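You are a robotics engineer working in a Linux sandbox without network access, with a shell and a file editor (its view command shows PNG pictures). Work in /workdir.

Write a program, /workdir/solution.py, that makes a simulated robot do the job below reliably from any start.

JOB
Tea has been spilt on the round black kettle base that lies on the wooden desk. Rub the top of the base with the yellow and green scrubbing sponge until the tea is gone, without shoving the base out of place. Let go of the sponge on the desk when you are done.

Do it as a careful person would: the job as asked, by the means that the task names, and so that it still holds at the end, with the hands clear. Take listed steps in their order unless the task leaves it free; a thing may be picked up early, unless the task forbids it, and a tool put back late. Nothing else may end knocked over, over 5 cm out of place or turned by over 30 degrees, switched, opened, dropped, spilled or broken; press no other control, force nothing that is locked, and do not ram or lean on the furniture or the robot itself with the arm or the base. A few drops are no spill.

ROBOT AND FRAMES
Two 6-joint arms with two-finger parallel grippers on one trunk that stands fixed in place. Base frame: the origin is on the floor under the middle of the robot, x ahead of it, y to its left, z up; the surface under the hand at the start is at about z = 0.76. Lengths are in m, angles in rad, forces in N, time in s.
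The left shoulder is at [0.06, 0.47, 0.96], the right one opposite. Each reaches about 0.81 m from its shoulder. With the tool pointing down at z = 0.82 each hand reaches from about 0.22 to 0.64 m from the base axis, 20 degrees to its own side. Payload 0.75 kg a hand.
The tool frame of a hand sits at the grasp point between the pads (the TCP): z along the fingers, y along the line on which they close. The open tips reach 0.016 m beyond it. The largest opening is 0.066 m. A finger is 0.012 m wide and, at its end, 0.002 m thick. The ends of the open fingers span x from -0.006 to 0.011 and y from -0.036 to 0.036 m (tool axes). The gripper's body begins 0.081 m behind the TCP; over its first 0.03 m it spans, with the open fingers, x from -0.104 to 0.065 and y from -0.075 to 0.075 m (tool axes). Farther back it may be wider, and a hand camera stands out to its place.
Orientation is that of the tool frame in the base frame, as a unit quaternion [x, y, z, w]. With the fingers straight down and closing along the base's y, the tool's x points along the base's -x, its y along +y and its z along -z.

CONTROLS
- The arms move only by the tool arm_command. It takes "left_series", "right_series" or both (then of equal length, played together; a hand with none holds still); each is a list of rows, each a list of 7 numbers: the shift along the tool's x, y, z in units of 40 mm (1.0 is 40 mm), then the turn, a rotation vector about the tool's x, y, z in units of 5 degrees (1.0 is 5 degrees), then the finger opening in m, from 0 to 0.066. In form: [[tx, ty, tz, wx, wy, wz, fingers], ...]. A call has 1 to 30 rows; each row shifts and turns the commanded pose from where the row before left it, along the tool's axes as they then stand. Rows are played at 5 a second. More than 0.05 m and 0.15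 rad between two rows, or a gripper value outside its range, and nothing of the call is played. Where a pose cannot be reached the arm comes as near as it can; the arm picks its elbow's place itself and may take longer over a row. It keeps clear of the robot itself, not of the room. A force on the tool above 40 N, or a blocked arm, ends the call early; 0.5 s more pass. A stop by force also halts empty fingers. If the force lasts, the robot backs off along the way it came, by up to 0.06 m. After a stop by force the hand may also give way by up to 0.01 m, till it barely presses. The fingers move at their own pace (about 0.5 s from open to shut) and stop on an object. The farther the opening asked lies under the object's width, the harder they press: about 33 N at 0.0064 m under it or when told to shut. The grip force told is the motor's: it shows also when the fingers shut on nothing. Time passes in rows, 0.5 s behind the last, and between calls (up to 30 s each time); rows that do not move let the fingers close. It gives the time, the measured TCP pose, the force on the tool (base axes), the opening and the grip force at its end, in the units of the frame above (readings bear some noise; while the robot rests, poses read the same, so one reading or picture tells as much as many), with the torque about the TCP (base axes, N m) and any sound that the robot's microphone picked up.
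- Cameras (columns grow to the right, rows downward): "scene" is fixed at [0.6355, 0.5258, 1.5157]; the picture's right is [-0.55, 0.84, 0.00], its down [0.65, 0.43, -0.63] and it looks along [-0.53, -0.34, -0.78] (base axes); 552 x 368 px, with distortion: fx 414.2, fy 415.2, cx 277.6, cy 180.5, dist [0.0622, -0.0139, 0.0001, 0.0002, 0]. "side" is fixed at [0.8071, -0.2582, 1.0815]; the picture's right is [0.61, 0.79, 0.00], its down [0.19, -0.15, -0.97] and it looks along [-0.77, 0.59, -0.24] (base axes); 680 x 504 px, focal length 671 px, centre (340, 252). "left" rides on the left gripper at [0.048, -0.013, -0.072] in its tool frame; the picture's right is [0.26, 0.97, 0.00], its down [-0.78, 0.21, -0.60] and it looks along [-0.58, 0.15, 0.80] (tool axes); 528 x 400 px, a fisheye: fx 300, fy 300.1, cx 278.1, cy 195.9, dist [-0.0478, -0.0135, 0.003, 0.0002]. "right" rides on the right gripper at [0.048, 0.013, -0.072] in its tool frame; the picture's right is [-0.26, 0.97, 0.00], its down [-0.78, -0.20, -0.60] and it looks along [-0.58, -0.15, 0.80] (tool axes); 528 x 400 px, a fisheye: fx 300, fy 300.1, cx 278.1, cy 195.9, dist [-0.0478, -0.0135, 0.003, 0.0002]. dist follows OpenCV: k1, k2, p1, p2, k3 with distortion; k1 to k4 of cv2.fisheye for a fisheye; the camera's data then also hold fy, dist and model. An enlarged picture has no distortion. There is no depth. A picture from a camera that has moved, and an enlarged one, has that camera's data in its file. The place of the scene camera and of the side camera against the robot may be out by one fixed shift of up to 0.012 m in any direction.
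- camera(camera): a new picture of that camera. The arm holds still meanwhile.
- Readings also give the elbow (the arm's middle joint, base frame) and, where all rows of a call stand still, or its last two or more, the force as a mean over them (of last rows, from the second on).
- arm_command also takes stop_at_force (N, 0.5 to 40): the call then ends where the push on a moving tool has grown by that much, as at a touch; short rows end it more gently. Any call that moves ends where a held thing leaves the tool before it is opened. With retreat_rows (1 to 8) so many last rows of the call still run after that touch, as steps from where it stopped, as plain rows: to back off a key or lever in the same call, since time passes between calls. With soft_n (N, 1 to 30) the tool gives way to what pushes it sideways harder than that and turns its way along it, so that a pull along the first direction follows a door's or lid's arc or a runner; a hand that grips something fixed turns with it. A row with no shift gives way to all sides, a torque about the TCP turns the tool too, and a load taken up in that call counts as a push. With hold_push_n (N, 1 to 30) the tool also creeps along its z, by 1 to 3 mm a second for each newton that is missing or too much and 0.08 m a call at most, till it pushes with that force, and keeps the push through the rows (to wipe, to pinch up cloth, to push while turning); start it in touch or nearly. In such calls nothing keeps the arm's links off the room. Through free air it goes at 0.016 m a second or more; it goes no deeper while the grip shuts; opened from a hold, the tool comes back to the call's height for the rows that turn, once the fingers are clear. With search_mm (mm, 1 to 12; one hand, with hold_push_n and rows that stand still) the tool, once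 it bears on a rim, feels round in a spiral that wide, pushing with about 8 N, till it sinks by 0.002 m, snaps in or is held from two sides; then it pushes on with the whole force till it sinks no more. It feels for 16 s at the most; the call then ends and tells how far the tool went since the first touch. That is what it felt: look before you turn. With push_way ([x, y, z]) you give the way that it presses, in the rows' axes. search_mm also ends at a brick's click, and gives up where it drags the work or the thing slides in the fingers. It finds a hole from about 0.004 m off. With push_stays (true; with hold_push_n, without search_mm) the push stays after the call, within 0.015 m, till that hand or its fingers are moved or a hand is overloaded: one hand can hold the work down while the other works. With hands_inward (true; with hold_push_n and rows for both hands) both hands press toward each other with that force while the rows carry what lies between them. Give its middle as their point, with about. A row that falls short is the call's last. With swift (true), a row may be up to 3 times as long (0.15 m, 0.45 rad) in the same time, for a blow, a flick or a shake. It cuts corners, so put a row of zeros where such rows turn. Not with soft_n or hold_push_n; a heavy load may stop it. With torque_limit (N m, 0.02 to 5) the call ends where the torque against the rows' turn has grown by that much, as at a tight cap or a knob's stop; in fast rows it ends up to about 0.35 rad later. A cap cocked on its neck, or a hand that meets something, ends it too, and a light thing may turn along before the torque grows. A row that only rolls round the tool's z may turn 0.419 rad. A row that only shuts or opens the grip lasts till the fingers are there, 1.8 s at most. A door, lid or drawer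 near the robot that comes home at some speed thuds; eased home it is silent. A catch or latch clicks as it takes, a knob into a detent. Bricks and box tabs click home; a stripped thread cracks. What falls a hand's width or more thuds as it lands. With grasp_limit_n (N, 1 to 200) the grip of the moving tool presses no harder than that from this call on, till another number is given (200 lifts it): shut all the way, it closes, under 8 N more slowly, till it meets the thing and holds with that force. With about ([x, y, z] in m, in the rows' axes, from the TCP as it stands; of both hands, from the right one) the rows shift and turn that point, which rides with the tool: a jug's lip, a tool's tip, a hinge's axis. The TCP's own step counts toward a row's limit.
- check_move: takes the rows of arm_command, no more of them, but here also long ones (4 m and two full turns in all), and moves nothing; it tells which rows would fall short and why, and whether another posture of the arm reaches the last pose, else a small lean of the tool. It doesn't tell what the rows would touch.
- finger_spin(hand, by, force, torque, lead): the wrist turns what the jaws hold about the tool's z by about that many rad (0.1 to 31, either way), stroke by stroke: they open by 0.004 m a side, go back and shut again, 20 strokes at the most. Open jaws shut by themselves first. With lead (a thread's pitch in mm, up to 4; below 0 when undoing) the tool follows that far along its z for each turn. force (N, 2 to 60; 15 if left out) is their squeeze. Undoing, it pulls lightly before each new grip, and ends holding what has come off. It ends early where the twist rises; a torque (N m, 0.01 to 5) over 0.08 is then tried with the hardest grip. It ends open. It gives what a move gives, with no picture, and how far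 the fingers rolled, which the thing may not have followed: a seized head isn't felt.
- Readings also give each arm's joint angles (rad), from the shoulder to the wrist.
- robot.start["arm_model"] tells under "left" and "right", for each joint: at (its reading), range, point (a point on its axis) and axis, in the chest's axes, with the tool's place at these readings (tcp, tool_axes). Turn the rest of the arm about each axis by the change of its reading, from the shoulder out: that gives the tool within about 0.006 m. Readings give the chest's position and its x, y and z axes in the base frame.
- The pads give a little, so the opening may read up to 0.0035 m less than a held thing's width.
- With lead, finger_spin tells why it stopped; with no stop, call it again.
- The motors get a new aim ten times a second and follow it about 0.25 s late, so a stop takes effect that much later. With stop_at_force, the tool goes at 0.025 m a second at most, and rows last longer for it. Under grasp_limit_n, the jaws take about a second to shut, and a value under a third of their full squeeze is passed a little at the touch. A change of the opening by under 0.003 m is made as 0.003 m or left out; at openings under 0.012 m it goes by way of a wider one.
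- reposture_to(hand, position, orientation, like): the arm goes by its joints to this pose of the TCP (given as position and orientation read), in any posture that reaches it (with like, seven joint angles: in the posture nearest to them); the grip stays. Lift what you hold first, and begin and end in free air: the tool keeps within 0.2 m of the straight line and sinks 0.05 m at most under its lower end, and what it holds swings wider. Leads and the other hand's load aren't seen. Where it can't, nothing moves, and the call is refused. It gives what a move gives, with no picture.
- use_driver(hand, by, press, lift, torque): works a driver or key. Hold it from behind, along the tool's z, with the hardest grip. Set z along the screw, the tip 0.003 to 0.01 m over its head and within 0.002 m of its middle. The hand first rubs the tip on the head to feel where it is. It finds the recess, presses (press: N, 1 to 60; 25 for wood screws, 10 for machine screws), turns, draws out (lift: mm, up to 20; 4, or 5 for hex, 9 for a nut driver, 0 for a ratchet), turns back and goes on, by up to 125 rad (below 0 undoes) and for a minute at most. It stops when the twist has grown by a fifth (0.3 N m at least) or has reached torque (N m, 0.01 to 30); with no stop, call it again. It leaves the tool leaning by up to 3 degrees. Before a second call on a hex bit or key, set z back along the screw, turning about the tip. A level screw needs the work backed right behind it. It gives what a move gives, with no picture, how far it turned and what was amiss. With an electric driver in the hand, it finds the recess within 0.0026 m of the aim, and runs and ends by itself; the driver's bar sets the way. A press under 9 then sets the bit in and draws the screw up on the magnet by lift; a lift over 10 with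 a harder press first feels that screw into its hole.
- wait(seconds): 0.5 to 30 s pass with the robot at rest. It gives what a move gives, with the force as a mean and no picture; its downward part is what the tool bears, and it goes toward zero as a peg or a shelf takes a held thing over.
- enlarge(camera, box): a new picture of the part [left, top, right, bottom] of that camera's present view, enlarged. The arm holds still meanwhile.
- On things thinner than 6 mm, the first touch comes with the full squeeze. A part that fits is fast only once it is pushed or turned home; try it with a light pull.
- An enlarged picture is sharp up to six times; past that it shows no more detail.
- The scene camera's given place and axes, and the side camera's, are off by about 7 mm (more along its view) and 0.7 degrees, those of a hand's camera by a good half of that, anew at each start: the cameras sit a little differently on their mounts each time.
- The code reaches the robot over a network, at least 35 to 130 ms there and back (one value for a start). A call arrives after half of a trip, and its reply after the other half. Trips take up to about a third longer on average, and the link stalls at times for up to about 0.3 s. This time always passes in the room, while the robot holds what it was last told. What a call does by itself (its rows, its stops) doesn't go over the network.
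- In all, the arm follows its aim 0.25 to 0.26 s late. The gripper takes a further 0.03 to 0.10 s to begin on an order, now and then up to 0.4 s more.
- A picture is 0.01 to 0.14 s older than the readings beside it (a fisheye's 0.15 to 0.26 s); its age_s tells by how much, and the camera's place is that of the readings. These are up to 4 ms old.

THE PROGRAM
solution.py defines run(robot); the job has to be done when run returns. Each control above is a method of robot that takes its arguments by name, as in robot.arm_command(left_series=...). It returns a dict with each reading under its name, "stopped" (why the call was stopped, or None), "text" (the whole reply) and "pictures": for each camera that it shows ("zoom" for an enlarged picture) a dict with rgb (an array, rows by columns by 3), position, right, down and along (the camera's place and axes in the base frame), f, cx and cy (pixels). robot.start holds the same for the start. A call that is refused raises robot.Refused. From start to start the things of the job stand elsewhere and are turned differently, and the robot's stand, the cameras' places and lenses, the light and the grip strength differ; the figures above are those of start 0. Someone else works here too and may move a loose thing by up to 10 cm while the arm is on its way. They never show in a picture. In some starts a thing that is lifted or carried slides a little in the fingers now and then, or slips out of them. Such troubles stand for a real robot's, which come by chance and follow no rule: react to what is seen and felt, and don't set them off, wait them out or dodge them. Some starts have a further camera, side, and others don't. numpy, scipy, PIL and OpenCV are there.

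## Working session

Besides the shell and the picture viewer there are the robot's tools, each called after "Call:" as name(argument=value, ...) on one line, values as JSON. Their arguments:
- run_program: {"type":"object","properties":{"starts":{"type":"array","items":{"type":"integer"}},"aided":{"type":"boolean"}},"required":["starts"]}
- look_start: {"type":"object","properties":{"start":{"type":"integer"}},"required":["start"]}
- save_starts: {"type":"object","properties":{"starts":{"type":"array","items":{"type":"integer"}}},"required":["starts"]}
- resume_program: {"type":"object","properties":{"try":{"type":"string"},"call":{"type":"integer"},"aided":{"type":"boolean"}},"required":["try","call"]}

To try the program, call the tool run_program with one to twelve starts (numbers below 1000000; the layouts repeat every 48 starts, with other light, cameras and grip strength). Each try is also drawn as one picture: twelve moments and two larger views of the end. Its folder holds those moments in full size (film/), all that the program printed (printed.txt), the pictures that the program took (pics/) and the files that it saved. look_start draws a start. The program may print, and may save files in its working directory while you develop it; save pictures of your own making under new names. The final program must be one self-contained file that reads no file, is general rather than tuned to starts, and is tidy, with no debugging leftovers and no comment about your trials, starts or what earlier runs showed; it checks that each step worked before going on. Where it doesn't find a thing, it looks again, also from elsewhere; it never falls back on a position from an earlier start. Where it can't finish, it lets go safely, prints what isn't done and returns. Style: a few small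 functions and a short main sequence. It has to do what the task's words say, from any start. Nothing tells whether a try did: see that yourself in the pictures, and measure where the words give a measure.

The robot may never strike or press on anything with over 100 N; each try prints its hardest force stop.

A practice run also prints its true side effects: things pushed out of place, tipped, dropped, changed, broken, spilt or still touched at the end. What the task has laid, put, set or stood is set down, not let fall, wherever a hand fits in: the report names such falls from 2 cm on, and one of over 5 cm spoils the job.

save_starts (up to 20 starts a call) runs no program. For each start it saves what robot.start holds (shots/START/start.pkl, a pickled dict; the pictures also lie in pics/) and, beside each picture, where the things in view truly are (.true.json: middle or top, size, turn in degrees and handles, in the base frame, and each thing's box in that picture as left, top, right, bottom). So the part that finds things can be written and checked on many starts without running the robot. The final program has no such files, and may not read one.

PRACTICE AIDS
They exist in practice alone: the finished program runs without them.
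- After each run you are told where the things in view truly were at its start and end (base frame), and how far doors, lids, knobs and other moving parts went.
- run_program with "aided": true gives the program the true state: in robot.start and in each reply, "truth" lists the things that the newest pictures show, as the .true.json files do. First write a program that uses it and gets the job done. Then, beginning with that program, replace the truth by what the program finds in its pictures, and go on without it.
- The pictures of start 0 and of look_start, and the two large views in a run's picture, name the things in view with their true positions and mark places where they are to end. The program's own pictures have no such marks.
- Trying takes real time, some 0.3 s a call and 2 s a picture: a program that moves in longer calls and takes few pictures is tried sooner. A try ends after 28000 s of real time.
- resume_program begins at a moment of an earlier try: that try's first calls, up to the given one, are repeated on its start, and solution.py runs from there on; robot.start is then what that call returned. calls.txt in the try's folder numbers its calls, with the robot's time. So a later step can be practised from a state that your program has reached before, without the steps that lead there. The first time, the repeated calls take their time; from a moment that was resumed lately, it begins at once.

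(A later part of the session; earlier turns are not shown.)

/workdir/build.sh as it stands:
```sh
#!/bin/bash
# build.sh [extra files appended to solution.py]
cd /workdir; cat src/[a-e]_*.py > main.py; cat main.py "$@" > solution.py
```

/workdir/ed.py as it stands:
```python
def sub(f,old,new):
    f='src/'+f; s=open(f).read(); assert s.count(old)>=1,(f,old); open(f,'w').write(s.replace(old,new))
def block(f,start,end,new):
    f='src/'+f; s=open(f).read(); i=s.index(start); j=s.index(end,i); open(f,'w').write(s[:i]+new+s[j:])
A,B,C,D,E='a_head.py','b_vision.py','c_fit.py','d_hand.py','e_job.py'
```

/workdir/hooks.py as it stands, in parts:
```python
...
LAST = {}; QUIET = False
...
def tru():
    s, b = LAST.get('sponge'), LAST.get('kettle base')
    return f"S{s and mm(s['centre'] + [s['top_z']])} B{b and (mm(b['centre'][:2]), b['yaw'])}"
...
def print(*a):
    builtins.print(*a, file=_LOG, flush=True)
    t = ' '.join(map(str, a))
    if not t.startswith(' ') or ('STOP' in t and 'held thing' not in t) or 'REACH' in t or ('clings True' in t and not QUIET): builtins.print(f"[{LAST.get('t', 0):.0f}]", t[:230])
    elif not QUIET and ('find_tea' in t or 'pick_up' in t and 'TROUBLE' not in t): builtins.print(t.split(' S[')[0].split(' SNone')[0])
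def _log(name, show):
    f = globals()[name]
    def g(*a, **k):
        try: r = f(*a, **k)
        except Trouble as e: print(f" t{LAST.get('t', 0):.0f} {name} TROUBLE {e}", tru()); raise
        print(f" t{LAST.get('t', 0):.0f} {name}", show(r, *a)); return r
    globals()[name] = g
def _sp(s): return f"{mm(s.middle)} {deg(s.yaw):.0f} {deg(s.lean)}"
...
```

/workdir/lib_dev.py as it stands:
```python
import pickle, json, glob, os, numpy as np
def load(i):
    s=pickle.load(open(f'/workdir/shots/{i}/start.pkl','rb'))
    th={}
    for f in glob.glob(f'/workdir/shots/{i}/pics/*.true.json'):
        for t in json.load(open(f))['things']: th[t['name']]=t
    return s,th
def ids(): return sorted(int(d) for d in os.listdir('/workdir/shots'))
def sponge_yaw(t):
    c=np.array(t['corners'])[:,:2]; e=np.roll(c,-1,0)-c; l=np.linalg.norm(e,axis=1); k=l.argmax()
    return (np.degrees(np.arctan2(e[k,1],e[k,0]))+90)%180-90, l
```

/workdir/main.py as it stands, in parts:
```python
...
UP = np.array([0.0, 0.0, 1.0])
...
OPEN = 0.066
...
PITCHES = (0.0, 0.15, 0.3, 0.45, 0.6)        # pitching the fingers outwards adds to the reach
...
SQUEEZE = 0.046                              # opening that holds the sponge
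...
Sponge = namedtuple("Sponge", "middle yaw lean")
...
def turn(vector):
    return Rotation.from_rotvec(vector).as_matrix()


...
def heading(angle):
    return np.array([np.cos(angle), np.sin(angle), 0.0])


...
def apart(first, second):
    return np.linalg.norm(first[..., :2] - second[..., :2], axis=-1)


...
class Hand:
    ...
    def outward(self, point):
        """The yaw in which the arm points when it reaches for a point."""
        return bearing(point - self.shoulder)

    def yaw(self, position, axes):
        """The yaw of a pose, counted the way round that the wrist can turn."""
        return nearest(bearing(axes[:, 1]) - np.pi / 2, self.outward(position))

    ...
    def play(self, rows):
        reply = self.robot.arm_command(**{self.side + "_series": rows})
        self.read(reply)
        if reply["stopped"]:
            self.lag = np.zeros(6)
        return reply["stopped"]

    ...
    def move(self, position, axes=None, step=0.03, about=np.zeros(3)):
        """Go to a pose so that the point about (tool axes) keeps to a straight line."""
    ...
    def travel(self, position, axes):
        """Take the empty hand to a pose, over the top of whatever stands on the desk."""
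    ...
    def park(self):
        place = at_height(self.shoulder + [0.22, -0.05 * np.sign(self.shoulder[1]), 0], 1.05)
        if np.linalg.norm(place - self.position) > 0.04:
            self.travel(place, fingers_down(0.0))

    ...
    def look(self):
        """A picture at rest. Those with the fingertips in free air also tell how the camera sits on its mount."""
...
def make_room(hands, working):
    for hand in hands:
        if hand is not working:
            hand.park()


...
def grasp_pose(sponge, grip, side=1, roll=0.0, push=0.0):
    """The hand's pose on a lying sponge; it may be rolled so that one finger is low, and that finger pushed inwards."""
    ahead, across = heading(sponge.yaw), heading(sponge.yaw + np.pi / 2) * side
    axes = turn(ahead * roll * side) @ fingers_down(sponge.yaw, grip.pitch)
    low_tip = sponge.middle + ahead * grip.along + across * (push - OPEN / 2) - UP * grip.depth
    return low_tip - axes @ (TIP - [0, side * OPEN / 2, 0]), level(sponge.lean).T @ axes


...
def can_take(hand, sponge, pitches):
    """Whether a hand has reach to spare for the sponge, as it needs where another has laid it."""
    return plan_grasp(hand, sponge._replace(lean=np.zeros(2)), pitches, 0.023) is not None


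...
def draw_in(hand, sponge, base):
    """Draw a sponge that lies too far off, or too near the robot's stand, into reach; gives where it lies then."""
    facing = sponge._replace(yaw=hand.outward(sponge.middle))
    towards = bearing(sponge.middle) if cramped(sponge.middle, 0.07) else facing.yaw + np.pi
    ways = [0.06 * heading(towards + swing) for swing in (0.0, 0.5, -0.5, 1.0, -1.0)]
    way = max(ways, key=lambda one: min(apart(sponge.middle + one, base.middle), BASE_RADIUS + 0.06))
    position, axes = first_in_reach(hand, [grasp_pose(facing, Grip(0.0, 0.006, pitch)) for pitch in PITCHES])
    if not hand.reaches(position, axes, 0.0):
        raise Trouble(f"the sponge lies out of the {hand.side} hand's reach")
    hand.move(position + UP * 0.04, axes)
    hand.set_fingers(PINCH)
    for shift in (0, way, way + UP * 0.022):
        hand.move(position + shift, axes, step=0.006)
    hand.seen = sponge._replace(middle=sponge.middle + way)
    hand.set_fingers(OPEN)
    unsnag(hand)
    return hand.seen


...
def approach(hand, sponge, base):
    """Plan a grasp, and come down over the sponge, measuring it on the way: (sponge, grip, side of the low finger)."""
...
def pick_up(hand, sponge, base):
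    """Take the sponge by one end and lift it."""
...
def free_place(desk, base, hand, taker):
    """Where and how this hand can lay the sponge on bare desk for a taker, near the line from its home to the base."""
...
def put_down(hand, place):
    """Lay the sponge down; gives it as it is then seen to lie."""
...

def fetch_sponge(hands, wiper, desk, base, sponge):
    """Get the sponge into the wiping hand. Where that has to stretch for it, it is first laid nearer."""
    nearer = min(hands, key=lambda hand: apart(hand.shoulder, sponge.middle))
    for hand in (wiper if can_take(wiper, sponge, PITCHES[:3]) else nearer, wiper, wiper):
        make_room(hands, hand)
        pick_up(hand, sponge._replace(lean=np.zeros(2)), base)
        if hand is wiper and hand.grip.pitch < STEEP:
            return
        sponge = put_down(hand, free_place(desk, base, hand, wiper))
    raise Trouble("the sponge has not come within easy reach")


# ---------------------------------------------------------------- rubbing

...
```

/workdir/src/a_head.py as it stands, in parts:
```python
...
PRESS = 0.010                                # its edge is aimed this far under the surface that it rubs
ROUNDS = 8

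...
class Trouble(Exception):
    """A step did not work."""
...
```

Call:
run_program(starts=[13030,13027,13036], aided=true)

```text
start 13030: the program ran to its end; ended at 312 s after 236 calls; force stops 0; side effects: none; picture: runs/040_start13030/film.png
truly, at the start (base frame, m): sponge middle [0.387, -0.119, 0.776]; kettle base middle [0.54, 0.17, 0.771], turned -90.0 degrees; iron cord middle [0.704, 0.178, 0.795]; solder reel middle [0.662, -0.16, 0.796], turned -90.0 degrees; gooseneck holder middle [0.593, 0.439, 0.801], turned -90.0 degrees; soldering station power switch middle [0.71, -0.104, 0.819], turned to -12.0 degrees (shut -12.0, open 12.0); driver board middle [0.655, -0.26, 0.764], turned -82.0 degrees; soldering station heat dial middle [0.706, -0.066, 0.788], turned to 0.0 degrees (shut 0.0, open 180.0); soldering iron middle [0.691, 0.513, 0.869], turned -6.0 degrees
truly, at the end (base frame, m): sponge middle [0.424, 0.021, 0.776]; gooseneck holder middle [0.593, 0.439, 0.801], turned -90.0 degrees; needle-nose pliers middle [0.556, 0.548, 0.765], turned -140.0 degrees; flux brush middle [0.615, -0.46, 0.769], turned -90.0 degrees
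truly, parts that move: soldering station power switch turns from -12 (shut) to 12 (open) degrees: -12 at the start, -12 to -12 on the way, -12 at the end; soldering station heat dial turns from 0 (shut) to 180 (open) degrees: 0 at the start, 0 to 0 on the way, 0 at the end; cordless drill trigger slides from 0 (shut) to 8 (open) mm: -0 at the start, -0 to -0 on the way, -0 at the end; drill chuck turns from 0 (shut) to 360 (open) degrees: -0 at the start, -0 to -0 on the way, -0 at the end
 t14 find_tea 2570 [-42, 0, -6]
[38] pushed 0 [422, -84, 792] 1.2
[51] pushed 1 [458, -47, 792] 1.1
[64] pushed 2 [491, -7, 792] 18.1
[67] far right [491, -8, 793] 0.6318372526680396 S[490, -9, 776, 792] B([540, 170], -90.0)
 t111 pick_up right [30, 20, 0] 3.9
[115]    REACH right hand out of reach, approached as far as the arm can
 t166 pick_up left [30, 23, 300] 5.6
[170] Beginning again: the kettle base is no longer where it was.
 t208 find_tea 2606 [-42, 0, -6]
 t234 pick_up left [27, 22, 0] 4.0
 t306 find_tea 0 0
[311] The tea is gone and the sponge lies on the desk.

start 13027: the program ran to its end; ended at 310 s after 236 calls; force stops 0; side effects: none; picture: runs/040_start13027/film.png
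truly, at the start (base frame, m): sponge middle [0.334, -0.169, 0.776]; kettle base middle [0.44, 0.17, 0.771], turned -90.0 degrees; iron cord middle [0.604, 0.177, 0.795]; solder reel middle [0.562, -0.16, 0.796], turned -90.0 degrees; gooseneck holder middle [0.493, 0.439, 0.801], turned -90.0 degrees; soldering station power switch middle [0.61, -0.104, 0.819], turned to -12.0 degrees (shut -12.0, open 12.0); parts bag middle [0.635, 0.34, 0.77], turned -75.0 degrees; soldering station heat dial middle [0.606, -0.066, 0.788], turned to 0.0 degrees (shut 0.0, open 180.0); soldering iron middle [0.591, 0.513, 0.869], turned -6.0 degrees; driver board middle [0.555, -0.26, 0.764], turned -82.0 degrees; usb stick middle [0.534, 0.499, 0.764], turned 110.0 degrees; soldering station middle [0.673, -0.06, 0.805], turned -90.0 degrees; small measuring cup middle [0.625, 0.465, 0.785], turned -90.0 degrees; needle-nose pliers middle [0.456, 0.548, 0.765], turned -140.0 degrees; cordless drill trigger middle [0.74, 0.407, 0.935], slid to -0.0 (shut 0.0, open 0.008); cordless drill middle [0.74, 0.384, 0.885], turned 180.0 degrees
truly, at the end (base frame, m): sponge middle [0.388, 0.008, 0.776]; gooseneck holder middle [0.493, 0.439, 0.801], turned -90.0 degrees; soldering iron middle [0.591, 0.513, 0.869], turned -6.0 degrees; needle-nose pliers middle [0.456, 0.548, 0.765], turned -140.0 degrees; flux brush middle [0.515, -0.46, 0.769], turned -90.0 degrees; test cradle clamp middle [0.6, -0.493, 0.847], turned to 105.0 degrees (shut 0.0, open 105.0); usb stick middle [0.534, 0.499, 0.764], turned 110.0 degrees; lithium cell middle [0.548, -0.381, 0.769], turned -85.0 degrees; kettle base middle [0.44, 0.17, 0.771], turned -90.0 degrees; driver board middle [0.555,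 -0.26, 0.764], turned -82.0 degrees; lithium cell middle [0.61, -0.391, 0.769], turned -85.0 degrees; small measuring cup middle [0.625, 0.465, 0.785], turned -90.0 degrees
truly, parts that move: soldering station power switch turns from -12 (shut) to 12 (open) degrees: -12 at the start, -12 to -12 on the way, -12 at the end; soldering station heat dial turns from 0 (shut) to 180 (open) degrees: 0 at the start, 0 to 0 on the way, 0 at the end; cordless drill trigger slides from 0 (shut) to 8 (open) mm: -0 at the start, -0 to -0 on the way, -0 at the end; test cradle clamp turns from 0 (shut) to 105 (open) degrees: 105 at the start, 105 to 105 on the way, 105 at the end; small monitor power switch turns from -12 (shut) to 12 (open) degrees: -12 at the start, -12 to -12 on the way, -12 at the end; drill chuck turns from 0 (shut) to 360 (open) degrees: -0 at the start, -0 to -0 on the way, -0 at the end
 t14 find_tea 2536 [-42, 3, -6]
[38] pushed 0 [372, -136, 786] 6.1
[51] pushed 1 [363, -121, 789] 5.0
[64] pushed 2 [395, -77, 788] 4.9
[77] pushed 3 [427, -37, 788] 5.4
[90] pushed 4 [471, -15, 788] 16.8
[103] pushed 5 [514, 8, 787] 24.4
[103] far right [514, 8, 787] 0.659442236889838 S[505, 5, 776, 792] B([440, 170], -90.0)
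[133] Beginning again: the left hand has no way to grasp the sponge.
 t150 find_tea 2531 [-42, 3, -6]
 t176 pick_up right [34, 17, 450] 3.9
 t227 pick_up left [29, 23, 0] 4.3
 t304 find_tea 0 0
[309] The tea is gone and the sponge lies on the desk.

start 13036: the program ran to its end; ended at 196 s after 161 calls; force stops 0; side effects: none; picture: runs/040_start13036/film.png
truly, at the start (base frame, m): sponge middle [0.235, -0.065, 0.776]; soldering station power switch middle [0.56, -0.154, 0.819], turned to -12.0 degrees (shut -12.0, open 12.0); soldering station heat dial middle [0.556, -0.116, 0.788], turned to 0.0 degrees (shut 0.0, open 180.0); solder reel middle [0.512, -0.21, 0.796], turned -90.0 degrees; kettle base middle [0.39, 0.12, 0.771], turned -90.0 degrees; iron cord middle [0.554, 0.128, 0.795]; soldering station middle [0.623, -0.11, 0.805], turned -90.0 degrees; driver board middle [0.505, -0.31, 0.764], turned -82.0 degrees; gooseneck holder middle [0.443, 0.389, 0.801], turned -90.0 degrees; parts bag middle [0.585, 0.29, 0.77], turned -75.0 degrees; cordless drill trigger middle [0.69, 0.357, 0.935], slid to -0.0 (shut 0.0, open 0.008); cordless drill middle [0.69, 0.334, 0.885], turned 180.0 degrees; usb stick middle [0.484, 0.449, 0.764], turned 110.0 degrees; plywood tag middle [0.595, -0.32, 0.762], turned -96.0 degrees; drill chuck middle [0.69, 0.428, 0.982], turned to -0.0 degrees (shut 0.0, open 360.0); needle-nose pliers middle [0.406, 0.498, 0.765], turned -140.0 degrees
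truly, at the end (base frame, m): sponge middle [0.279, -0.008, 0.776]; gooseneck holder middle [0.443, 0.389, 0.801], turned -90.0 degrees; soldering iron middle [0.541, 0.463, 0.869], turned -6.0 degrees; needle-nose pliers middle [0.406, 0.498, 0.765], turned -140.0 degrees; flux brush middle [0.465, -0.51, 0.769], turned -90.0 degrees; usb stick middle [0.484, 0.449, 0.764], turned 110.0 degrees; test cradle clamp middle [0.55, -0.543, 0.847], turned to 105.0 degrees (shut 0.0, open 105.0); lithium cell middle [0.498, -0.431, 0.769], turned -85.0 degrees; driver board middle [0.505, -0.31, 0.764], turned -82.0 degrees; screwdriver middle [0.664, 0.513, 1.036], turned -90.0 degrees; iron stand middle [0.553, 0.518, 0.826], turned -90.0 degrees; lithium cell middle [0.561, -0.441, 0.769], turned -85.0 degrees; small measuring cup middle [0.575, 0.415, 0.785], turned -90.0 degrees; grey tool tub middle [0.662, 0.575, 0.988], turned -90.0 degrees; solder reel middle [0.512, -0.21, 0.796], turned -90.0 degrees; kettle base middle [0.39, 0.12, 0.771], turned -90.0 degrees
truly, parts that move: soldering station power switch turns from -12 (shut) to 12 (open) degrees: -12 at the start, -12 to -12 on the way, -12 at the end; soldering station heat dial turns from 0 (shut) to 180 (open) degrees: 0 at the start, 0 to 0 on the way, 0 at the end; cordless drill trigger slides from 0 (shut) to 8 (open) mm: -0 at the start, -0 to -0 on the way, -0 at the end; drill chuck turns from 0 (shut) to 360 (open) degrees: -0 at the start, -0 to -0 on the way, -0 at the end; test cradle clamp turns from 0 (shut) to 105 (open) degrees: 105 at the start, 105 to 105 on the way, 105 at the end
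 t15 find_tea 2485 [-41, 0, -6]
[29] far right [221, -63, 794] 0.4374832677135393 S[235, -65, 776, 792] B([390, 120], -90.0)
 t70 pick_up right [22, 22, 0] 4.8
 t121 pick_up left [31, 21, 0] 4.3
 t191 find_tea 0 0
[196] The tea is gone and the sponge lies on the desk.
```

```bash
cd /workdir && sed -n 7,60p runs/040_start13030/log.txt | cut -c1-130 | grep -v "seat"; echo; grep -A12 "^far" runs/040_start13027/log.txt | cut -c1-130; grep "draw_in" runs/040*/log.txt | cut -c1-150
```

```text
 t41 fit_sponge [424, -83, 792] 3 [0.4, 1.0] e0.27 n133 S[422, -83, 776, 792] B([540, 170], -90.0)
pushed 1 [458, -47, 792] 1.1
 t54 fit_sponge [457, -44, 792] 3 [-0.0, 1.2] e0.28 n122 S[456, -44, 776, 792] B([540, 170], -90.0)
pushed 2 [491, -7, 792] 18.1
 t67 fit_sponge [491, -8, 793] 3 [0.1, 0.6] e0.27 n101 S[490, -9, 776, 792] B([540, 170], -90.0)
far right [491, -8, 793] 0.6318372526680396 S[490, -9, 776, 792] B([540, 170], -90.0)
 t69 fit_sponge [492, -8, 793] 3 [0.4, 0.5] e0.30 n98 S[490, -9, 776, 792] B([540, 170], -90.0)
 t82 fit_sponge [449, -51, 793] 2 [0.5, 0.8] e0.37 n138 S[450, -53, 776, 792] B([540, 170], -90.0)
 t85 fit_sponge [450, -51, 793] 3 [0.2, 0.6] e0.36 n142 S[450, -53, 776, 792] B([540, 170], -90.0)
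 t86 clings False S[450, -53, 776, 792] B([540, 170], -90.0)
 t86 draw_in [451, -52, 793] 3 [0.4, 0.5] S[450, -53, 776, 792] B([540, 170], -90.0)
 t88 fit_sponge [452, -53, 792] 2 [-0.0, 1.1] e0.24 n132 S[450, -53, 776, 792] B([540, 170], -90.0)
 t96 fit_sponge [448, -49, 791] 2 [0.3, 1.5] e0.36 n188 S[450, -53, 776, 792] B([540, 170], -90.0)
 t98 fit_sponge [449, -49, 791] 2 [0.4, 1.5] e0.33 n184 S[450, -53, 776, 792] B([540, 170], -90.0)
 t103 fit_sponge [451, -41, 792] 172 [1.1, 1.8] e0.31 n132 S[451, -47, 776, 792] B([540, 170], -90.0)
 t106 fit_sponge [452, -40, 792] 171 [1.4, 1.5] e0.32 n130 S[452, -46, 776, 792] B([540, 170], -90.0)
   STOP stopped in row 2 (right hand): the held thing left the tool; the commanded pose is now the measured one
 t111 pick_up right [30, 20, 0] 3.9 S[450, -47, 820, 837] B([540, 170], -90.0) shift[-4, -2, -5]
 t111 free_place [385, 15, 792] 278 [1.4, 1.5]
   REACH right hand out of reach, approached as far as the arm can
 t131 clings False S[387, 12, 776, 792] B([540, 170], -90.0)
 t140 fit_sponge [383, 15, 793] 95 [0.9, 3.2] e0.34 n114 S[387, 12, 776, 792] B([540, 170], -90.0)
 t149 fit_sponge [388, 14, 792] 96 [-0.8, -0.4] e0.25 n127 S[387, 12, 776, 792] B([540, 170], -90.0)
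 t152 fit_sponge [388, 15, 792] 96 [-0.6, -0.8] e0.42 n164 S[387, 12, 776, 792] B([540, 170], -90.0)
 t158 fit_sponge [399, 17, 792] 107 [-0.9, -1.6] e0.51 n147 S[397, 15, 776, 792] B([540, 170], -90.0)
 t161 fit_sponge [399, 18, 792] 107 [-0.7, -1.4] e0.61 n126 S[397, 15, 776, 792] B([540, 170], -90.0)
   STOP stopped in row 2 (left hand): the held thing left the tool; the commanded pose is now the measured one
 t166 pick_up left [30, 23, 300] 5.6 S[397, 17, 820, 837] B([540, 170], -90.0) shift[-4, 7, 9]
 t166 plan_strokes [[-31.8, 15.5], [-2.0, 15.5], [27.8, 15.5]]
 t170 fit_base None
Beginning again: the kettle base is no longer where it was.
 t170 free_place [425, 30, 792] -121 [-0.7, -1.4]
 t184 clings False S[423, 28, 776, 792] B([540, 170], -90.0)
 t191 fit_sponge [423, 31, 791] 60 [-0.0, 0.3] e0.29 n162 S[423, 28, 776, 792] B([540, 170], -90.0)
 t201 fit_base [543, 172, 784] [-0.2, -1.4] n31 e0.39 S[423, 28, 776, 792] B([540, 170], -90.0)
 t204 fit_base [547, 171, 786] [-0.5, -2.3] n30 e0.34 S[423, 28, 776, 792] B([540, 170], -90.0)
 t208 fit_base [541, 172, 783] [0.1, -0.9] n32 e0.30 S[423, 28, 776, 792] B([540, 170], -90.0)
 t208 find_tea 2606 [-42, 0, -6]
 t215 fit_sponge [426, 30, 792] 60 [-0.3, -1.7] e0.32 n113 S[423, 28, 776, 792] B([540, 170], -90.0)
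 t221 fit_sponge [424, 31, 792] 60 [1.1, 0.2] e0.31 n192 S[423, 28, 776, 792] B([540, 170], -90.0)
 t227 fit_sponge [432, 26, 792] 50 [2.0, -0.4] e0.46 n153 S[430, 23, 776, 792] B([540, 170], -90.0)
 t230 fit_sponge [432, 24, 792] 50 [0.7, -0.7] e0.45 n138 S[430, 22, 776, 792] B([540, 170], -90.0)

far right [514, 8, 787] 0.659442236889838 S[505, 5, 776, 792] B([440, 170], -90.0)
 t113 fit_sponge [504, 8, 788] 57 [-2.2, 1.9] e0.41 n102 S[505, 5, 776, 792] B([440, 170], -90.0)
 t126 fit_sponge [437, -4, 788] 57 [-1.1, 3.4] e0.64 n190 S[438, -8, 776, 792] B([440, 170], -90.0)
 t130 fit_sponge [437, -4, 788] 57 [-1.1, 2.9] e0.59 n193 S[438, -8, 776, 792] B([440, 170], -90.0)
 t130 clings False S[438, -8, 776, 792] B([440, 170], -90.0)
 t130 draw_in [445, -4, 788] 57 [-2.2, 1.9] S[438, -8, 776, 792] B([440, 170], -90.0)
 t133 fit_sponge [436, -3, 788] 57 [-1.3, 2.7] e0.40 n124 S[438, -8, 776, 792] B([440, 170], -90.0)
 t133 pick_up TROUBLE the left hand has no way to grasp the sponge S[438, -8, 776, 792] B([440, 170], -90.0)
Beginning again: the left hand has no way to grasp the sponge.
 t143 fit_base [440, 169, 781] [-2.2, 0.4] n30 e0.24 S[438, -8, 776, 792] B([440, 170], -90.0)
 t146 fit_base [444, 169, 784] [-2.5, -0.8] n28 e0.31 S[438, -8, 776, 792] B([440, 170], -90.0)
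 t150 fit_base [443, 169, 781] [-2.3, 0.2] n30 e0.30 S[438, -8, 776, 792] B([440, 170], -90.0)
 t150 find_tea 2531 [-42, 3, -6]
runs/040_start13027/log.txt: t130 draw_in [445, -4, 788] 57 [-2.2, 1.9] S[438, -8, 776, 792] B([440, 170], -90.0)
runs/040_start13030/log.txt: t86 draw_in [451, -52, 793] 3 [0.4, 0.5] S[450, -53, 776, 792] B([540, 170], -90.0)
runs/040_start13036/log.txt: t49 draw_in [278, -81, 794] 101 [-5.5, -2.5] S[292, -84, 776, 792] B([390, 120], -90.0)
```

```bash
cd /workdir && python3 - <<'EOF'
from ed import *
block(E,"def fetch_sponge(","# ---------------------------------------------------------------- rubbing",'''def fetch_sponge(hands, wiper, desk, base, sponge):
    """Get the sponge into the wiping hand, fingers upright. If that hand has to stretch, it is first laid nearer."""
    nearer = min(hands, key=lambda hand: apart(hand.shoulder, sponge.middle))
    for hand in (wiper if can_take(wiper, sponge, PITCHES[:3]) else nearer, wiper):
        make_room(hands, hand)
        pick_up(hand, sponge, base)
        if hand is wiper and hand.grip.pitch in PITCHES[:2]:
            return
        sponge = put_down(hand, free_place(desk, base, hand, wiper))
    pick_up(wiper, sponge, base)


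''')
sub(E,'''        facing = sponge._replace(yaw=hand.outward(sponge.middle))
        hand.travel(''','''        facing = Sponge(sponge.middle, hand.outward(sponge.middle), np.zeros(2))
        hand.travel(''')
EOF
cat > x7.py <<'EOF'

# experiment: the sponge falls out of the fingers once
_carry = carry; DROP = []
def carry(hand, position, axes):
    mode = DROP_MODE(hand.robot)
    DROP.append(hand.side)
    n = sum(s == 'left' for s in DROP)
    if 'done' not in DROP and ((mode in (0, 1) and len(DROP) == 1) or (mode in (2, 3) and n == 1)):
        DROP.append('done')
        if mode == 1: hand.move(hand.position + UP * 0.005, turn(heading(hand.yaw(hand.position, hand.axes)) * 1.0) @ hand.axes)
        if mode == 2: _carry(hand, position, axes)
        if mode == 3:
            _carry(hand, position, axes); hand.move(hand.position - heading(hand.yaw(hand.position, hand.axes)) * 0.095)
        ax = hand.axes
        hand.play([[0] * 6 + [OPEN]] * 4)
        for k in range(4): hand.play([[0, 0, 0, 0, 0, 1.6 * (-1) ** k, OPEN]] * 2)
        hand.play([[0] * 6 + [SQUEEZE]] * 4); hand.look()
        print('dropped', mode, tru())
    _carry(hand, position, axes)
def DROP_MODE(robot):
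    if not hasattr(DROP_MODE, 'm'):
        b = LAST['kettle base']['centre']; s = LAST['sponge']['centre']
        DROP_MODE.m = {(380, -100): 0}.get(0, None)
        DROP_MODE.m = MODES[min(MODES, key=lambda k: np.hypot(k[0] / 1000 - HOME[0], k[1] / 1000 - HOME[1]))]
    return DROP_MODE.m
_run2 = run; HOME = []
def run(robot):
    HOME.extend(next(t for t in robot.start['truth'] if t['name'] == 'sponge')['centre'])
    _run2(robot)
_log('spot_upright', lambda r, *a: f"{r} {tru()}")
_log('spot_sponge', lambda r, *a: f"{r and _sp(r)} {tru()}")
EOF
python3 - <<'EOF'
from lib_dev import *
m={}
for k,i in enumerate((1,2,9,19)):
    s,t=load(i); c=t['sponge']['centre']; m[(round(c[0]*1000),round(c[1]*1000))]=k
open('x7.py','a').write(f"MODES = {m}\n"); print(m)
EOF
./build.sh hooks.py x7.py
```

```text
{(381, -45): 0, (288, -133): 1, (431, -130): 2, (334, -169): 3}
```

Call:
run_program(starts=[1,2,9,19], aided=true)

```text
start 1: the program ran to its end; ended at 250 s after 188 calls; force stops 0; side effects: none; picture: runs/041_start1/film.png
truly, at the start (base frame, m): sponge middle [0.381, -0.045, 0.776]; kettle base middle [0.39, 0.17, 0.771], turned -90.0 degrees; soldering station power switch middle [0.56, -0.104, 0.819], turned to -12.0 degrees (shut -12.0, open 12.0); solder reel middle [0.512, -0.16, 0.796], turned -90.0 degrees; soldering station heat dial middle [0.556, -0.066, 0.788], turned to 0.0 degrees (shut 0.0, open 180.0); iron cord middle [0.554, 0.177, 0.795]; driver board middle [0.505, -0.26, 0.764], turned -82.0 degrees; gooseneck holder middle [0.443, 0.439, 0.801], turned -90.0 degrees; soldering station middle [0.623, -0.06, 0.805], turned -90.0 degrees; soldering iron middle [0.541, 0.513, 0.869], turned -6.0 degrees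; parts bag middle [0.585, 0.34, 0.77], turned -75.0 degrees; plywood tag middle [0.595, -0.27, 0.762], turned -96.0 degrees; lithium cell middle [0.498, -0.381, 0.769], turned -85.0 degrees; cordless drill trigger middle [0.69, 0.407, 0.935], slid to -0.0 (shut 0.0, open 0.008); usb stick middle [0.484, 0.499, 0.764], turned 110.0 degrees; cordless drill middle [0.69, 0.384, 0.885], turned 180.0 degrees
truly, at the end (base frame, m): sponge middle [0.38, 0.002, 0.776]; gooseneck holder middle [0.443, 0.439, 0.801], turned -90.0 degrees; soldering iron middle [0.541, 0.513, 0.869], turned -6.0 degrees; needle-nose pliers middle [0.406, 0.548, 0.765], turned -140.0 degrees; flux brush middle [0.465, -0.46, 0.769], turned -90.0 degrees; test cradle clamp middle [0.55, -0.493, 0.847], turned to 105.0 degrees (shut 0.0, open 105.0); usb stick middle [0.484, 0.499, 0.764], turned 110.0 degrees; lithium cell middle [0.498, -0.381, 0.769], turned -85.0 degrees; kettle base middle [0.39, 0.17, 0.771], turned -90.0 degrees; lithium cell middle [0.56, -0.391, 0.769], turned -85.0 degrees; driver board middle [0.505, -0.26, 0.764], turned -82.0 degrees; small measuring cup middle [0.575, 0.465, 0.785], turned -90.0 degrees; iron stand middle [0.553, 0.568, 0.826], turned -90.0 degrees; test cradle middle [0.555, -0.56, 0.776], turned -90.0 degrees; parts bag middle [0.585, 0.34, 0.77], turned -75.0 degrees; black banana plug middle [0.593, -0.54, 0.793], turned -90.0 degrees
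truly, parts that move: soldering station power switch turns from -12 (shut) to 12 (open) degrees: -12 at the start, -12 to -12 on the way, -12 at the end; soldering station heat dial turns from 0 (shut) to 180 (open) degrees: 0 at the start, 0 to 0 on the way, 0 at the end; cordless drill trigger slides from 0 (shut) to 8 (open) mm: -0 at the start, -0 to -0 on the way, -0 at the end; test cradle clamp turns from 0 (shut) to 105 (open) degrees: 105 at the start, 105 to 105 on the way, 105 at the end; drill chuck turns from 0 (shut) to 360 (open) degrees: -0 at the start, -0 to -0 on the way, -0 at the end
 t15 find_tea 2376 [-41, 1, -6]
 t47 pick_up right [28, 22, 0] 4.7
[55] dropped 0 S[383, -51, 776, 792] B([390, 170], -90.0)
[62] Beginning again: the sponge slipped out of the fingers.
 t90 find_tea 2368 [-41, 1, -6]
 t118 pick_up right [28, 23, 0] 4.5
 t172 pick_up left [30, 25, 0] 5.0
 t245 find_tea 0 0
[250] The tea is gone and the sponge lies on the desk.

start 2: the program ran to its end; ended at 255 s after 191 calls; force stops 0; side effects: none; picture: runs/041_start2/film.png
truly, at the start (base frame, m): sponge middle [0.288, -0.133, 0.776]; kettle base middle [0.39, 0.17, 0.771], turned -90.0 degrees; iron cord middle [0.554, 0.177, 0.795]; solder reel middle [0.512, -0.16, 0.796], turned -90.0 degrees; soldering station power switch middle [0.56, -0.104, 0.819], turned to -12.0 degrees (shut -12.0, open 12.0); parts bag middle [0.585, 0.34, 0.77], turned -75.0 degrees; soldering station heat dial middle [0.556, -0.066, 0.788], turned to 0.0 degrees (shut 0.0, open 180.0); gooseneck holder middle [0.443, 0.439, 0.801], turned -90.0 degrees; driver board middle [0.505, -0.26, 0.764], turned -82.0 degrees; soldering iron middle [0.541, 0.513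, 0.869], turned -6.0 degrees; cordless drill trigger middle [0.69, 0.407, 0.935], slid to -0.0 (shut 0.0, open 0.008); soldering station middle [0.623, -0.06, 0.805], turned -90.0 degrees; cordless drill middle [0.69, 0.384, 0.885], turned 180.0 degrees; usb stick middle [0.484, 0.499, 0.764], turned 110.0 degrees; small measuring cup middle [0.575, 0.465, 0.785], turned -90.0 degrees; lithium cell middle [0.498, -0.381, 0.769], turned -85.0 degrees
truly, at the end (base frame, m): sponge middle [0.346, 0.026, 0.776]; gooseneck holder middle [0.443, 0.439, 0.801], turned -90.0 degrees; soldering iron middle [0.541, 0.513, 0.869], turned -6.0 degrees; flux brush middle [0.465, -0.46, 0.769], turned -90.0 degrees; needle-nose pliers middle [0.406, 0.548, 0.765], turned -140.0 degrees; test cradle clamp middle [0.55, -0.493, 0.847], turned to 105.0 degrees (shut 0.0, open 105.0); lithium cell middle [0.498, -0.381, 0.769], turned -85.0 degrees; usb stick middle [0.484, 0.499, 0.764], turned 110.0 degrees; kettle base middle [0.39, 0.17, 0.771], turned -90.0 degrees; lithium cell middle [0.56, -0.391, 0.769], turned -85.0 degrees; driver board middle [0.505, -0.26, 0.764], turned -82.0 degrees; small measuring cup middle [0.575, 0.465, 0.785], turned -90.0 degrees; test cradle middle [0.555, -0.56, 0.776], turned -90.0 degrees; iron stand middle [0.553, 0.568, 0.826], turned -90.0 degrees; black banana plug middle [0.593, -0.54, 0.793], turned -90.0 degrees; parts bag middle [0.585, 0.34, 0.77], turned -75.0 degrees
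truly, parts that move: soldering station power switch turns from -12 (shut) to 12 (open) degrees: -12 at the start, -12 to -12 on the way, -12 at the end; soldering station heat dial turns from 0 (shut) to 180 (open) degrees: 0 at the start, 0 to 0 on the way, 0 at the end; cordless drill trigger slides from 0 (shut) to 8 (open) mm: -0 at the start, -0 to -0 on the way, -0 at the end; test cradle clamp turns from 0 (shut) to 105 (open) degrees: 105 at the start, 105 to 105 on the way, 105 at the end; bench power supply volts dial turns from 0 (shut) to 270 (open) degrees: 0 at the start, 0 to 0 on the way, 0 at the end
 t16 find_tea 2696 [-43, 4, -6]
 t49 pick_up right [30, 22, 0] 4.1
[60] dropped 1 S[254, -125, 776, 792] B([390, 170], -90.0)
[66] Beginning again: the sponge slipped out of the fingers.
 t97 find_tea 2651 [-43, 3, -6]
 t123 pick_up right [28, 20, 0] 4.5
 t177 pick_up left [28, 22, 0] 5.0
 t249 find_tea 0 0
[255] The tea is gone and the sponge lies on the desk.

start 9: the program ran to its end; ended at 311 s after 209 calls; force stops 0; side effects: none; picture: runs/041_start9/film.png
truly, at the start (base frame, m): sponge middle [0.431, -0.13, 0.776]; kettle base middle [0.44, 0.17, 0.771], turned -90.0 degrees; solder reel middle [0.562, -0.16, 0.796], turned -90.0 degrees; soldering station power switch middle [0.61, -0.104, 0.819], turned to -12.0 degrees (shut -12.0, open 12.0); soldering station heat dial middle [0.606, -0.066, 0.788], turned to 0.0 degrees (shut 0.0, open 180.0); driver board middle [0.555, -0.26, 0.764], turned -82.0 degrees; iron cord middle [0.604, 0.177, 0.795]; soldering station middle [0.673, -0.06, 0.805], turned -90.0 degrees; gooseneck holder middle [0.493, 0.439, 0.801], turned -90.0 degrees; plywood tag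 middle [0.645, -0.27, 0.762], turned -96.0 degrees
truly, at the end (base frame, m): sponge middle [0.386, 0.003, 0.776]; gooseneck holder middle [0.493, 0.439, 0.801], turned -90.0 degrees; needle-nose pliers middle [0.456, 0.548, 0.765], turned -140.0 degrees; soldering iron middle [0.591, 0.513, 0.869], turned -6.0 degrees; flux brush middle [0.515, -0.46, 0.769], turned -90.0 degrees; test cradle clamp middle [0.6, -0.493, 0.847], turned to 105.0 degrees (shut 0.0, open 105.0); usb stick middle [0.534, 0.499, 0.764], turned 110.0 degrees; lithium cell middle [0.548, -0.381, 0.769], turned -85.0 degrees; kettle base middle [0.44, 0.17, 0.771], turned -90.0 degrees; driver board middle [0.555, -0.26, 0.764], turned -82.0 degrees; lithium cell middle [0.61, -0.391, 0.769], turned -85.0 degrees; small measuring cup middle [0.625, 0.465, 0.785], turned -90.0 degrees
truly, parts that move: soldering station power switch turns from -12 (shut) to 12 (open) degrees: -12 at the start, -12 to -12 on the way, -12 at the end; soldering station heat dial turns from 0 (shut) to 180 (open) degrees: 0 at the start, 0 to 0 on the way, 0 at the end; test cradle clamp turns from 0 (shut) to 105 (open) degrees: 105 at the start, 105 to 105 on the way, 105 at the end; cordless drill trigger slides from 0 (shut) to 8 (open) mm: -0 at the start, -0 to -0 on the way, -0 at the end
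 t16 find_tea 2510 [-41, 0, -6]
 t54 pick_up right [28, 20, 0] 4.5
 t112 pick_up left [27, 24, 0] 5.3
[126] dropped 2 S[466, 156, 792, 808] B([440, 170], -90.0)
[128] Beginning again: the sponge slipped out of the fingers.
 t157 find_tea 2771 [-24, -1, -6]
 t179 pick_up left [26, 19, 150] 4.6
 t304 find_tea 0 0
[310] The tea is gone and the sponge lies on the desk.

start 19: the program ran to its end; ended at 221 s after 189 calls; force stops 0; side effects: none; picture: runs/041_start19/film.png
truly, at the start (base frame, m): sponge middle [0.334, -0.169, 0.776]; solder reel middle [0.562, -0.16, 0.796], turned -90.0 degrees; soldering station power switch middle [0.61, -0.104, 0.819], turned to -12.0 degrees (shut -12.0, open 12.0); driver board middle [0.555, -0.26, 0.764], turned -82.0 degrees; kettle base middle [0.44, 0.17, 0.771], turned -90.0 degrees; soldering station heat dial middle [0.606, -0.066, 0.788], turned to 0.0 degrees (shut 0.0, open 180.0); lithium cell middle [0.548, -0.381, 0.769], turned -85.0 degrees; plywood tag middle [0.645, -0.27, 0.762], turned -96.0 degrees; soldering station middle [0.673, -0.06, 0.805], turned -90.0 degrees; flux brush middle [0.515, -0.46, 0.769], turned -90.0 degrees; iron cord middle [0.604, 0.177, 0.795]; lithium cell middle [0.61, -0.391, 0.769], turned -85.0 degrees; test cradle clamp middle [0.6, -0.493, 0.847], turned to 105.0 degrees (shut 0.0, open 105.0)
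truly, at the end (base frame, m): sponge middle [0.367, 0.014, 0.776]; gooseneck holder middle [0.493, 0.439, 0.801], turned -90.0 degrees; soldering iron middle [0.591, 0.513, 0.869], turned -6.0 degrees; needle-nose pliers middle [0.456, 0.548, 0.765], turned -140.0 degrees; flux brush middle [0.515, -0.46, 0.769], turned -90.0 degrees; usb stick middle [0.534, 0.499, 0.764], turned 110.0 degrees; test cradle clamp middle [0.6, -0.493, 0.847], turned to 105.0 degrees (shut 0.0, open 105.0); lithium cell middle [0.548, -0.381, 0.769], turned -85.0 degrees; screwdriver middle [0.667, 0.556, 1.055], turned -90.0 degrees; kettle base middle [0.44, 0.17, 0.771], turned -90.0 degrees; paint marker middle [0.666, 0.596, 1.021], turned -90.0 degrees; needle-nose pliers middle [0.658, 0.635, 1.026], turned -88.0 degrees; driver board middle [0.555, -0.26, 0.764], turned -82.0 degrees; lithium cell middle [0.61, -0.391, 0.769], turned -85.0 degrees; small measuring cup middle [0.625, 0.465, 0.785], turned -90.0 degrees
truly, parts that move: soldering station power switch turns from -12 (shut) to 12 (open) degrees: -12 at the start, -12 to -12 on the way, -12 at the end; soldering station heat dial turns from 0 (shut) to 180 (open) degrees: 0 at the start, 0 to 0 on the way, 0 at the end; test cradle clamp turns from 0 (shut) to 105 (open) degrees: 105 at the start, 105 to 105 on the way, 105 at the end; cordless drill trigger slides from 0 (shut) to 8 (open) mm: -0 at the start, -0 to -0 on the way, -0 at the end
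 t14 find_tea 2512 [-42, 3, -6]
 t49 pick_up right [31, 20, 0] 4.3
 t102 pick_up left [29, 24, 0] 4.1
[117] dropped 3 S[384, 207, 797, 818] B([440, 170], -90.0)
[119] Beginning again: the sponge slipped out of the fingers.
 t144 find_tea 575 [-49, 4, -6]
 t169 pick_up left [30, 20, 0] 4.2
 t216 find_tea 0 0
[221] The tea is gone and the sponge lies on the desk.
```

```bash
cd /workdir && cat > x8.py <<'EOF'

# experiment: the sponge is tipped on its side once
_pick = pick_up; TIPPED = []
def pick_up(hand, sponge, base):
    if not TIPPED:
        TIPPED.append(1)
        for k in range(3):
            sponge, grip, side = approach(hand, sponge, base)
            side = side * (-1) ** int(abs(base.middle[0]) > 0.42)
            for push, depth in ((0.004, -0.012), (0.004, 0.0), (0.004, 0.014), (0.0, 0.024), (-0.01, 0.026), (-0.02, 0.02), (-0.02, -0.05)):
                hand.move(*grasp_pose(sponge, grip._replace(along=0.0, depth=depth), side, 0.75, push), step=0.004)
            hand.look(); print('tipped', tru())
            if LAST['sponge']['top_z'] > 0.81: break
        hand.park()
        raise Trouble('test')
    _pick(hand, sponge, base)
_log('spot_upright', lambda r, *a: f"{r} {tru()}")
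_log('spot_sponge', lambda r, *a: f"{r and _sp(r)} {tru()}")
_log('push_over', lambda r, *a: f"{tru()}")
EOF
sed -i 's/^ROUNDS = 8/ROUNDS = 8/' src/a_head.py; echo "ROUNDS = 3" >> x8.py; ./build.sh hooks.py x8.py
```

```text
(no output)
```

Call:
run_program(starts=[2,19], aided=true)

```text
start 2: the program ran to its end; ended at 267 s after 214 calls; force stops 0; side effects: none; picture: runs/042_start2/film.png
truly, at the start (base frame, m): sponge middle [0.288, -0.133, 0.776]; kettle base middle [0.39, 0.17, 0.771], turned -90.0 degrees; iron cord middle [0.554, 0.177, 0.795]; solder reel middle [0.512, -0.16, 0.796], turned -90.0 degrees; soldering station power switch middle [0.56, -0.104, 0.819], turned to -12.0 degrees (shut -12.0, open 12.0); parts bag middle [0.585, 0.34, 0.77], turned -75.0 degrees; soldering station heat dial middle [0.556, -0.066, 0.788], turned to 0.0 degrees (shut 0.0, open 180.0); gooseneck holder middle [0.443, 0.439, 0.801], turned -90.0 degrees; driver board middle [0.505, -0.26, 0.764], turned -82.0 degrees; soldering iron middle [0.541, 0.513, 0.869], turned -6.0 degrees; cordless drill trigger middle [0.69, 0.407, 0.935], slid to -0.0 (shut 0.0, open 0.008); soldering station middle [0.623, -0.06, 0.805], turned -90.0 degrees; cordless drill middle [0.69, 0.384, 0.885], turned 180.0 degrees; usb stick middle [0.484, 0.499, 0.764], turned 110.0 degrees; small measuring cup middle [0.575, 0.465, 0.785], turned -90.0 degrees; lithium cell middle [0.498, -0.381, 0.769], turned -85.0 degrees
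truly, at the end (base frame, m): sponge middle [0.345, 0.027, 0.776]; gooseneck holder middle [0.443, 0.439, 0.801], turned -90.0 degrees; soldering iron middle [0.541, 0.513, 0.869], turned -6.0 degrees; flux brush middle [0.465, -0.46, 0.769], turned -90.0 degrees; needle-nose pliers middle [0.406, 0.548, 0.765], turned -140.0 degrees; test cradle clamp middle [0.55, -0.493, 0.847], turned to 105.0 degrees (shut 0.0, open 105.0); usb stick middle [0.484, 0.499, 0.764], turned 110.0 degrees; lithium cell middle [0.498, -0.381, 0.769], turned -85.0 degrees; kettle base middle [0.39, 0.17, 0.771], turned -90.0 degrees; lithium cell middle [0.56, -0.391, 0.769], turned -85.0 degrees; driver board middle [0.505, -0.26, 0.764], turned -82.0 degrees; small measuring cup middle [0.575, 0.465, 0.785], turned -90.0 degrees; iron stand middle [0.553, 0.568, 0.826], turned -90.0 degrees; test cradle middle [0.555, -0.56, 0.776], turned -90.0 degrees; parts bag middle [0.585, 0.34, 0.77], turned -75.0 degrees; black banana plug middle [0.593, -0.54, 0.793], turned -90.0 degrees
truly, parts that move: soldering station power switch turns from -12 (shut) to 12 (open) degrees: -12 at the start, -12 to -12 on the way, -12 at the end; soldering station heat dial turns from 0 (shut) to 180 (open) degrees: 0 at the start, 0 to 0 on the way, 0 at the end; cordless drill trigger slides from 0 (shut) to 8 (open) mm: -0 at the start, -0 to -0 on the way, -0 at the end; test cradle clamp turns from 0 (shut) to 105 (open) degrees: 105 at the start, 105 to 105 on the way, 105 at the end; bench power supply volts dial turns from 0 (shut) to 270 (open) degrees: 0 at the start, 0 to 0 on the way, 0 at the end
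 t16 find_tea 2699 [-43, 3, -6]
[40]    REACH right hand out of reach, approached as far as the arm can
[40]    REACH right hand out of reach, approached as far as the arm can
[41]    REACH right hand out of reach, approached as far as the arm can
[42]    REACH right hand out of reach, approached as far as the arm can
[43]    REACH right hand out of reach, approached as far as the arm can
[47] tipped S[288, -133, 776, 792] B([390, 170], -90.0)
[60]    REACH right hand out of reach, approached as far as the arm can
[60]    REACH right hand out of reach, approached as far as the arm can
[61]    REACH right hand out of reach, approached as far as the arm can
[62]    REACH right hand out of reach, approached as far as the arm can
[63]    REACH right hand out of reach, approached as far as the arm can
[68] tipped S[288, -133, 776, 792] B([390, 170], -90.0)
[80]    REACH right hand out of reach, approached as far as the arm can
[81]    REACH right hand out of reach, approached as far as the arm can
[82]    REACH right hand out of reach, approached as far as the arm can
[82]    REACH right hand out of reach, approached as far as the arm can
[83]    REACH right hand out of reach, approached as far as the arm can
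[88] tipped S[288, -133, 776, 792] B([390, 170], -90.0)
[93] Beginning again: test.
 t106 find_tea 2694 [-43, 4, -6]
 t135 pick_up right [25, 23, 0] 5.5
 t189 pick_up left [30, 22, 0] 4.5
 t260 find_tea 0 0
[266] The tea is gone and the sponge lies on the desk.

start 19: the program ran to its end; ended at 276 s after 220 calls; force stops 0; side effects: none; picture: runs/042_start19/film.png
truly, at the start (base frame, m): sponge middle [0.334, -0.169, 0.776]; solder reel middle [0.562, -0.16, 0.796], turned -90.0 degrees; soldering station power switch middle [0.61, -0.104, 0.819], turned to -12.0 degrees (shut -12.0, open 12.0); driver board middle [0.555, -0.26, 0.764], turned -82.0 degrees; kettle base middle [0.44, 0.17, 0.771], turned -90.0 degrees; soldering station heat dial middle [0.606, -0.066, 0.788], turned to 0.0 degrees (shut 0.0, open 180.0); lithium cell middle [0.548, -0.381, 0.769], turned -85.0 degrees; plywood tag middle [0.645, -0.27, 0.762], turned -96.0 degrees; soldering station middle [0.673, -0.06, 0.805], turned -90.0 degrees; flux brush middle [0.515, -0.46, 0.769], turned -90.0 degrees; iron cord middle [0.604, 0.177, 0.795]; lithium cell middle [0.61, -0.391, 0.769], turned -85.0 degrees; test cradle clamp middle [0.6, -0.493, 0.847], turned to 105.0 degrees (shut 0.0, open 105.0)
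truly, at the end (base frame, m): sponge middle [0.384, 0.008, 0.776]; gooseneck holder middle [0.493, 0.439, 0.801], turned -90.0 degrees; soldering iron middle [0.591, 0.513, 0.869], turned -6.0 degrees; needle-nose pliers middle [0.456, 0.548, 0.765], turned -140.0 degrees; flux brush middle [0.515, -0.46, 0.769], turned -90.0 degrees; test cradle clamp middle [0.6, -0.493, 0.847], turned to 105.0 degrees (shut 0.0, open 105.0); usb stick middle [0.534, 0.499, 0.764], turned 110.0 degrees; lithium cell middle [0.548, -0.381, 0.769], turned -85.0 degrees; screwdriver middle [0.667, 0.556, 1.055], turned -90.0 degrees; kettle base middle [0.44, 0.17, 0.771], turned -90.0 degrees; paint marker middle [0.666, 0.596, 1.021], turned -90.0 degrees; driver board middle [0.555, -0.26, 0.764], turned -82.0 degrees; needle-nose pliers middle [0.658, 0.635, 1.026], turned -88.0 degrees; lithium cell middle [0.61, -0.391, 0.769], turned -85.0 degrees; small measuring cup middle [0.625, 0.465, 0.785], turned -90.0 degrees
truly, parts that move: soldering station power switch turns from -12 (shut) to 12 (open) degrees: -12 at the start, -12 to -12 on the way, -12 at the end; soldering station heat dial turns from 0 (shut) to 180 (open) degrees: 0 at the start, 0 to 0 on the way, 0 at the end; test cradle clamp turns from 0 (shut) to 105 (open) degrees: 105 at the start, 105 to 105 on the way, 105 at the end; cordless drill trigger slides from 0 (shut) to 8 (open) mm: -0 at the start, -0 to -0 on the way, -0 at the end; drill chuck turns from 0 (shut) to 360 (open) degrees: -0 at the start, -0 to -0 on the way, -0 at the end
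 t14 find_tea 2513 [-42, 3, -6]
[48] tipped S[334, -169, 776, 792] B([440, 170], -90.0)
[71] tipped S[334, -169, 776, 792] B([440, 170], -90.0)
[94] tipped S[334, -169, 776, 792] B([440, 170], -90.0)
[99] Beginning again: test.
 t112 find_tea 2529 [-42, 3, -6]
 t142 pick_up right [33, 20, 0] 4.2
 t195 pick_up left [27, 23, 0] 4.6
 t271 find_tea 0 0
[276] The tea is gone and the sponge lies on the desk.
```

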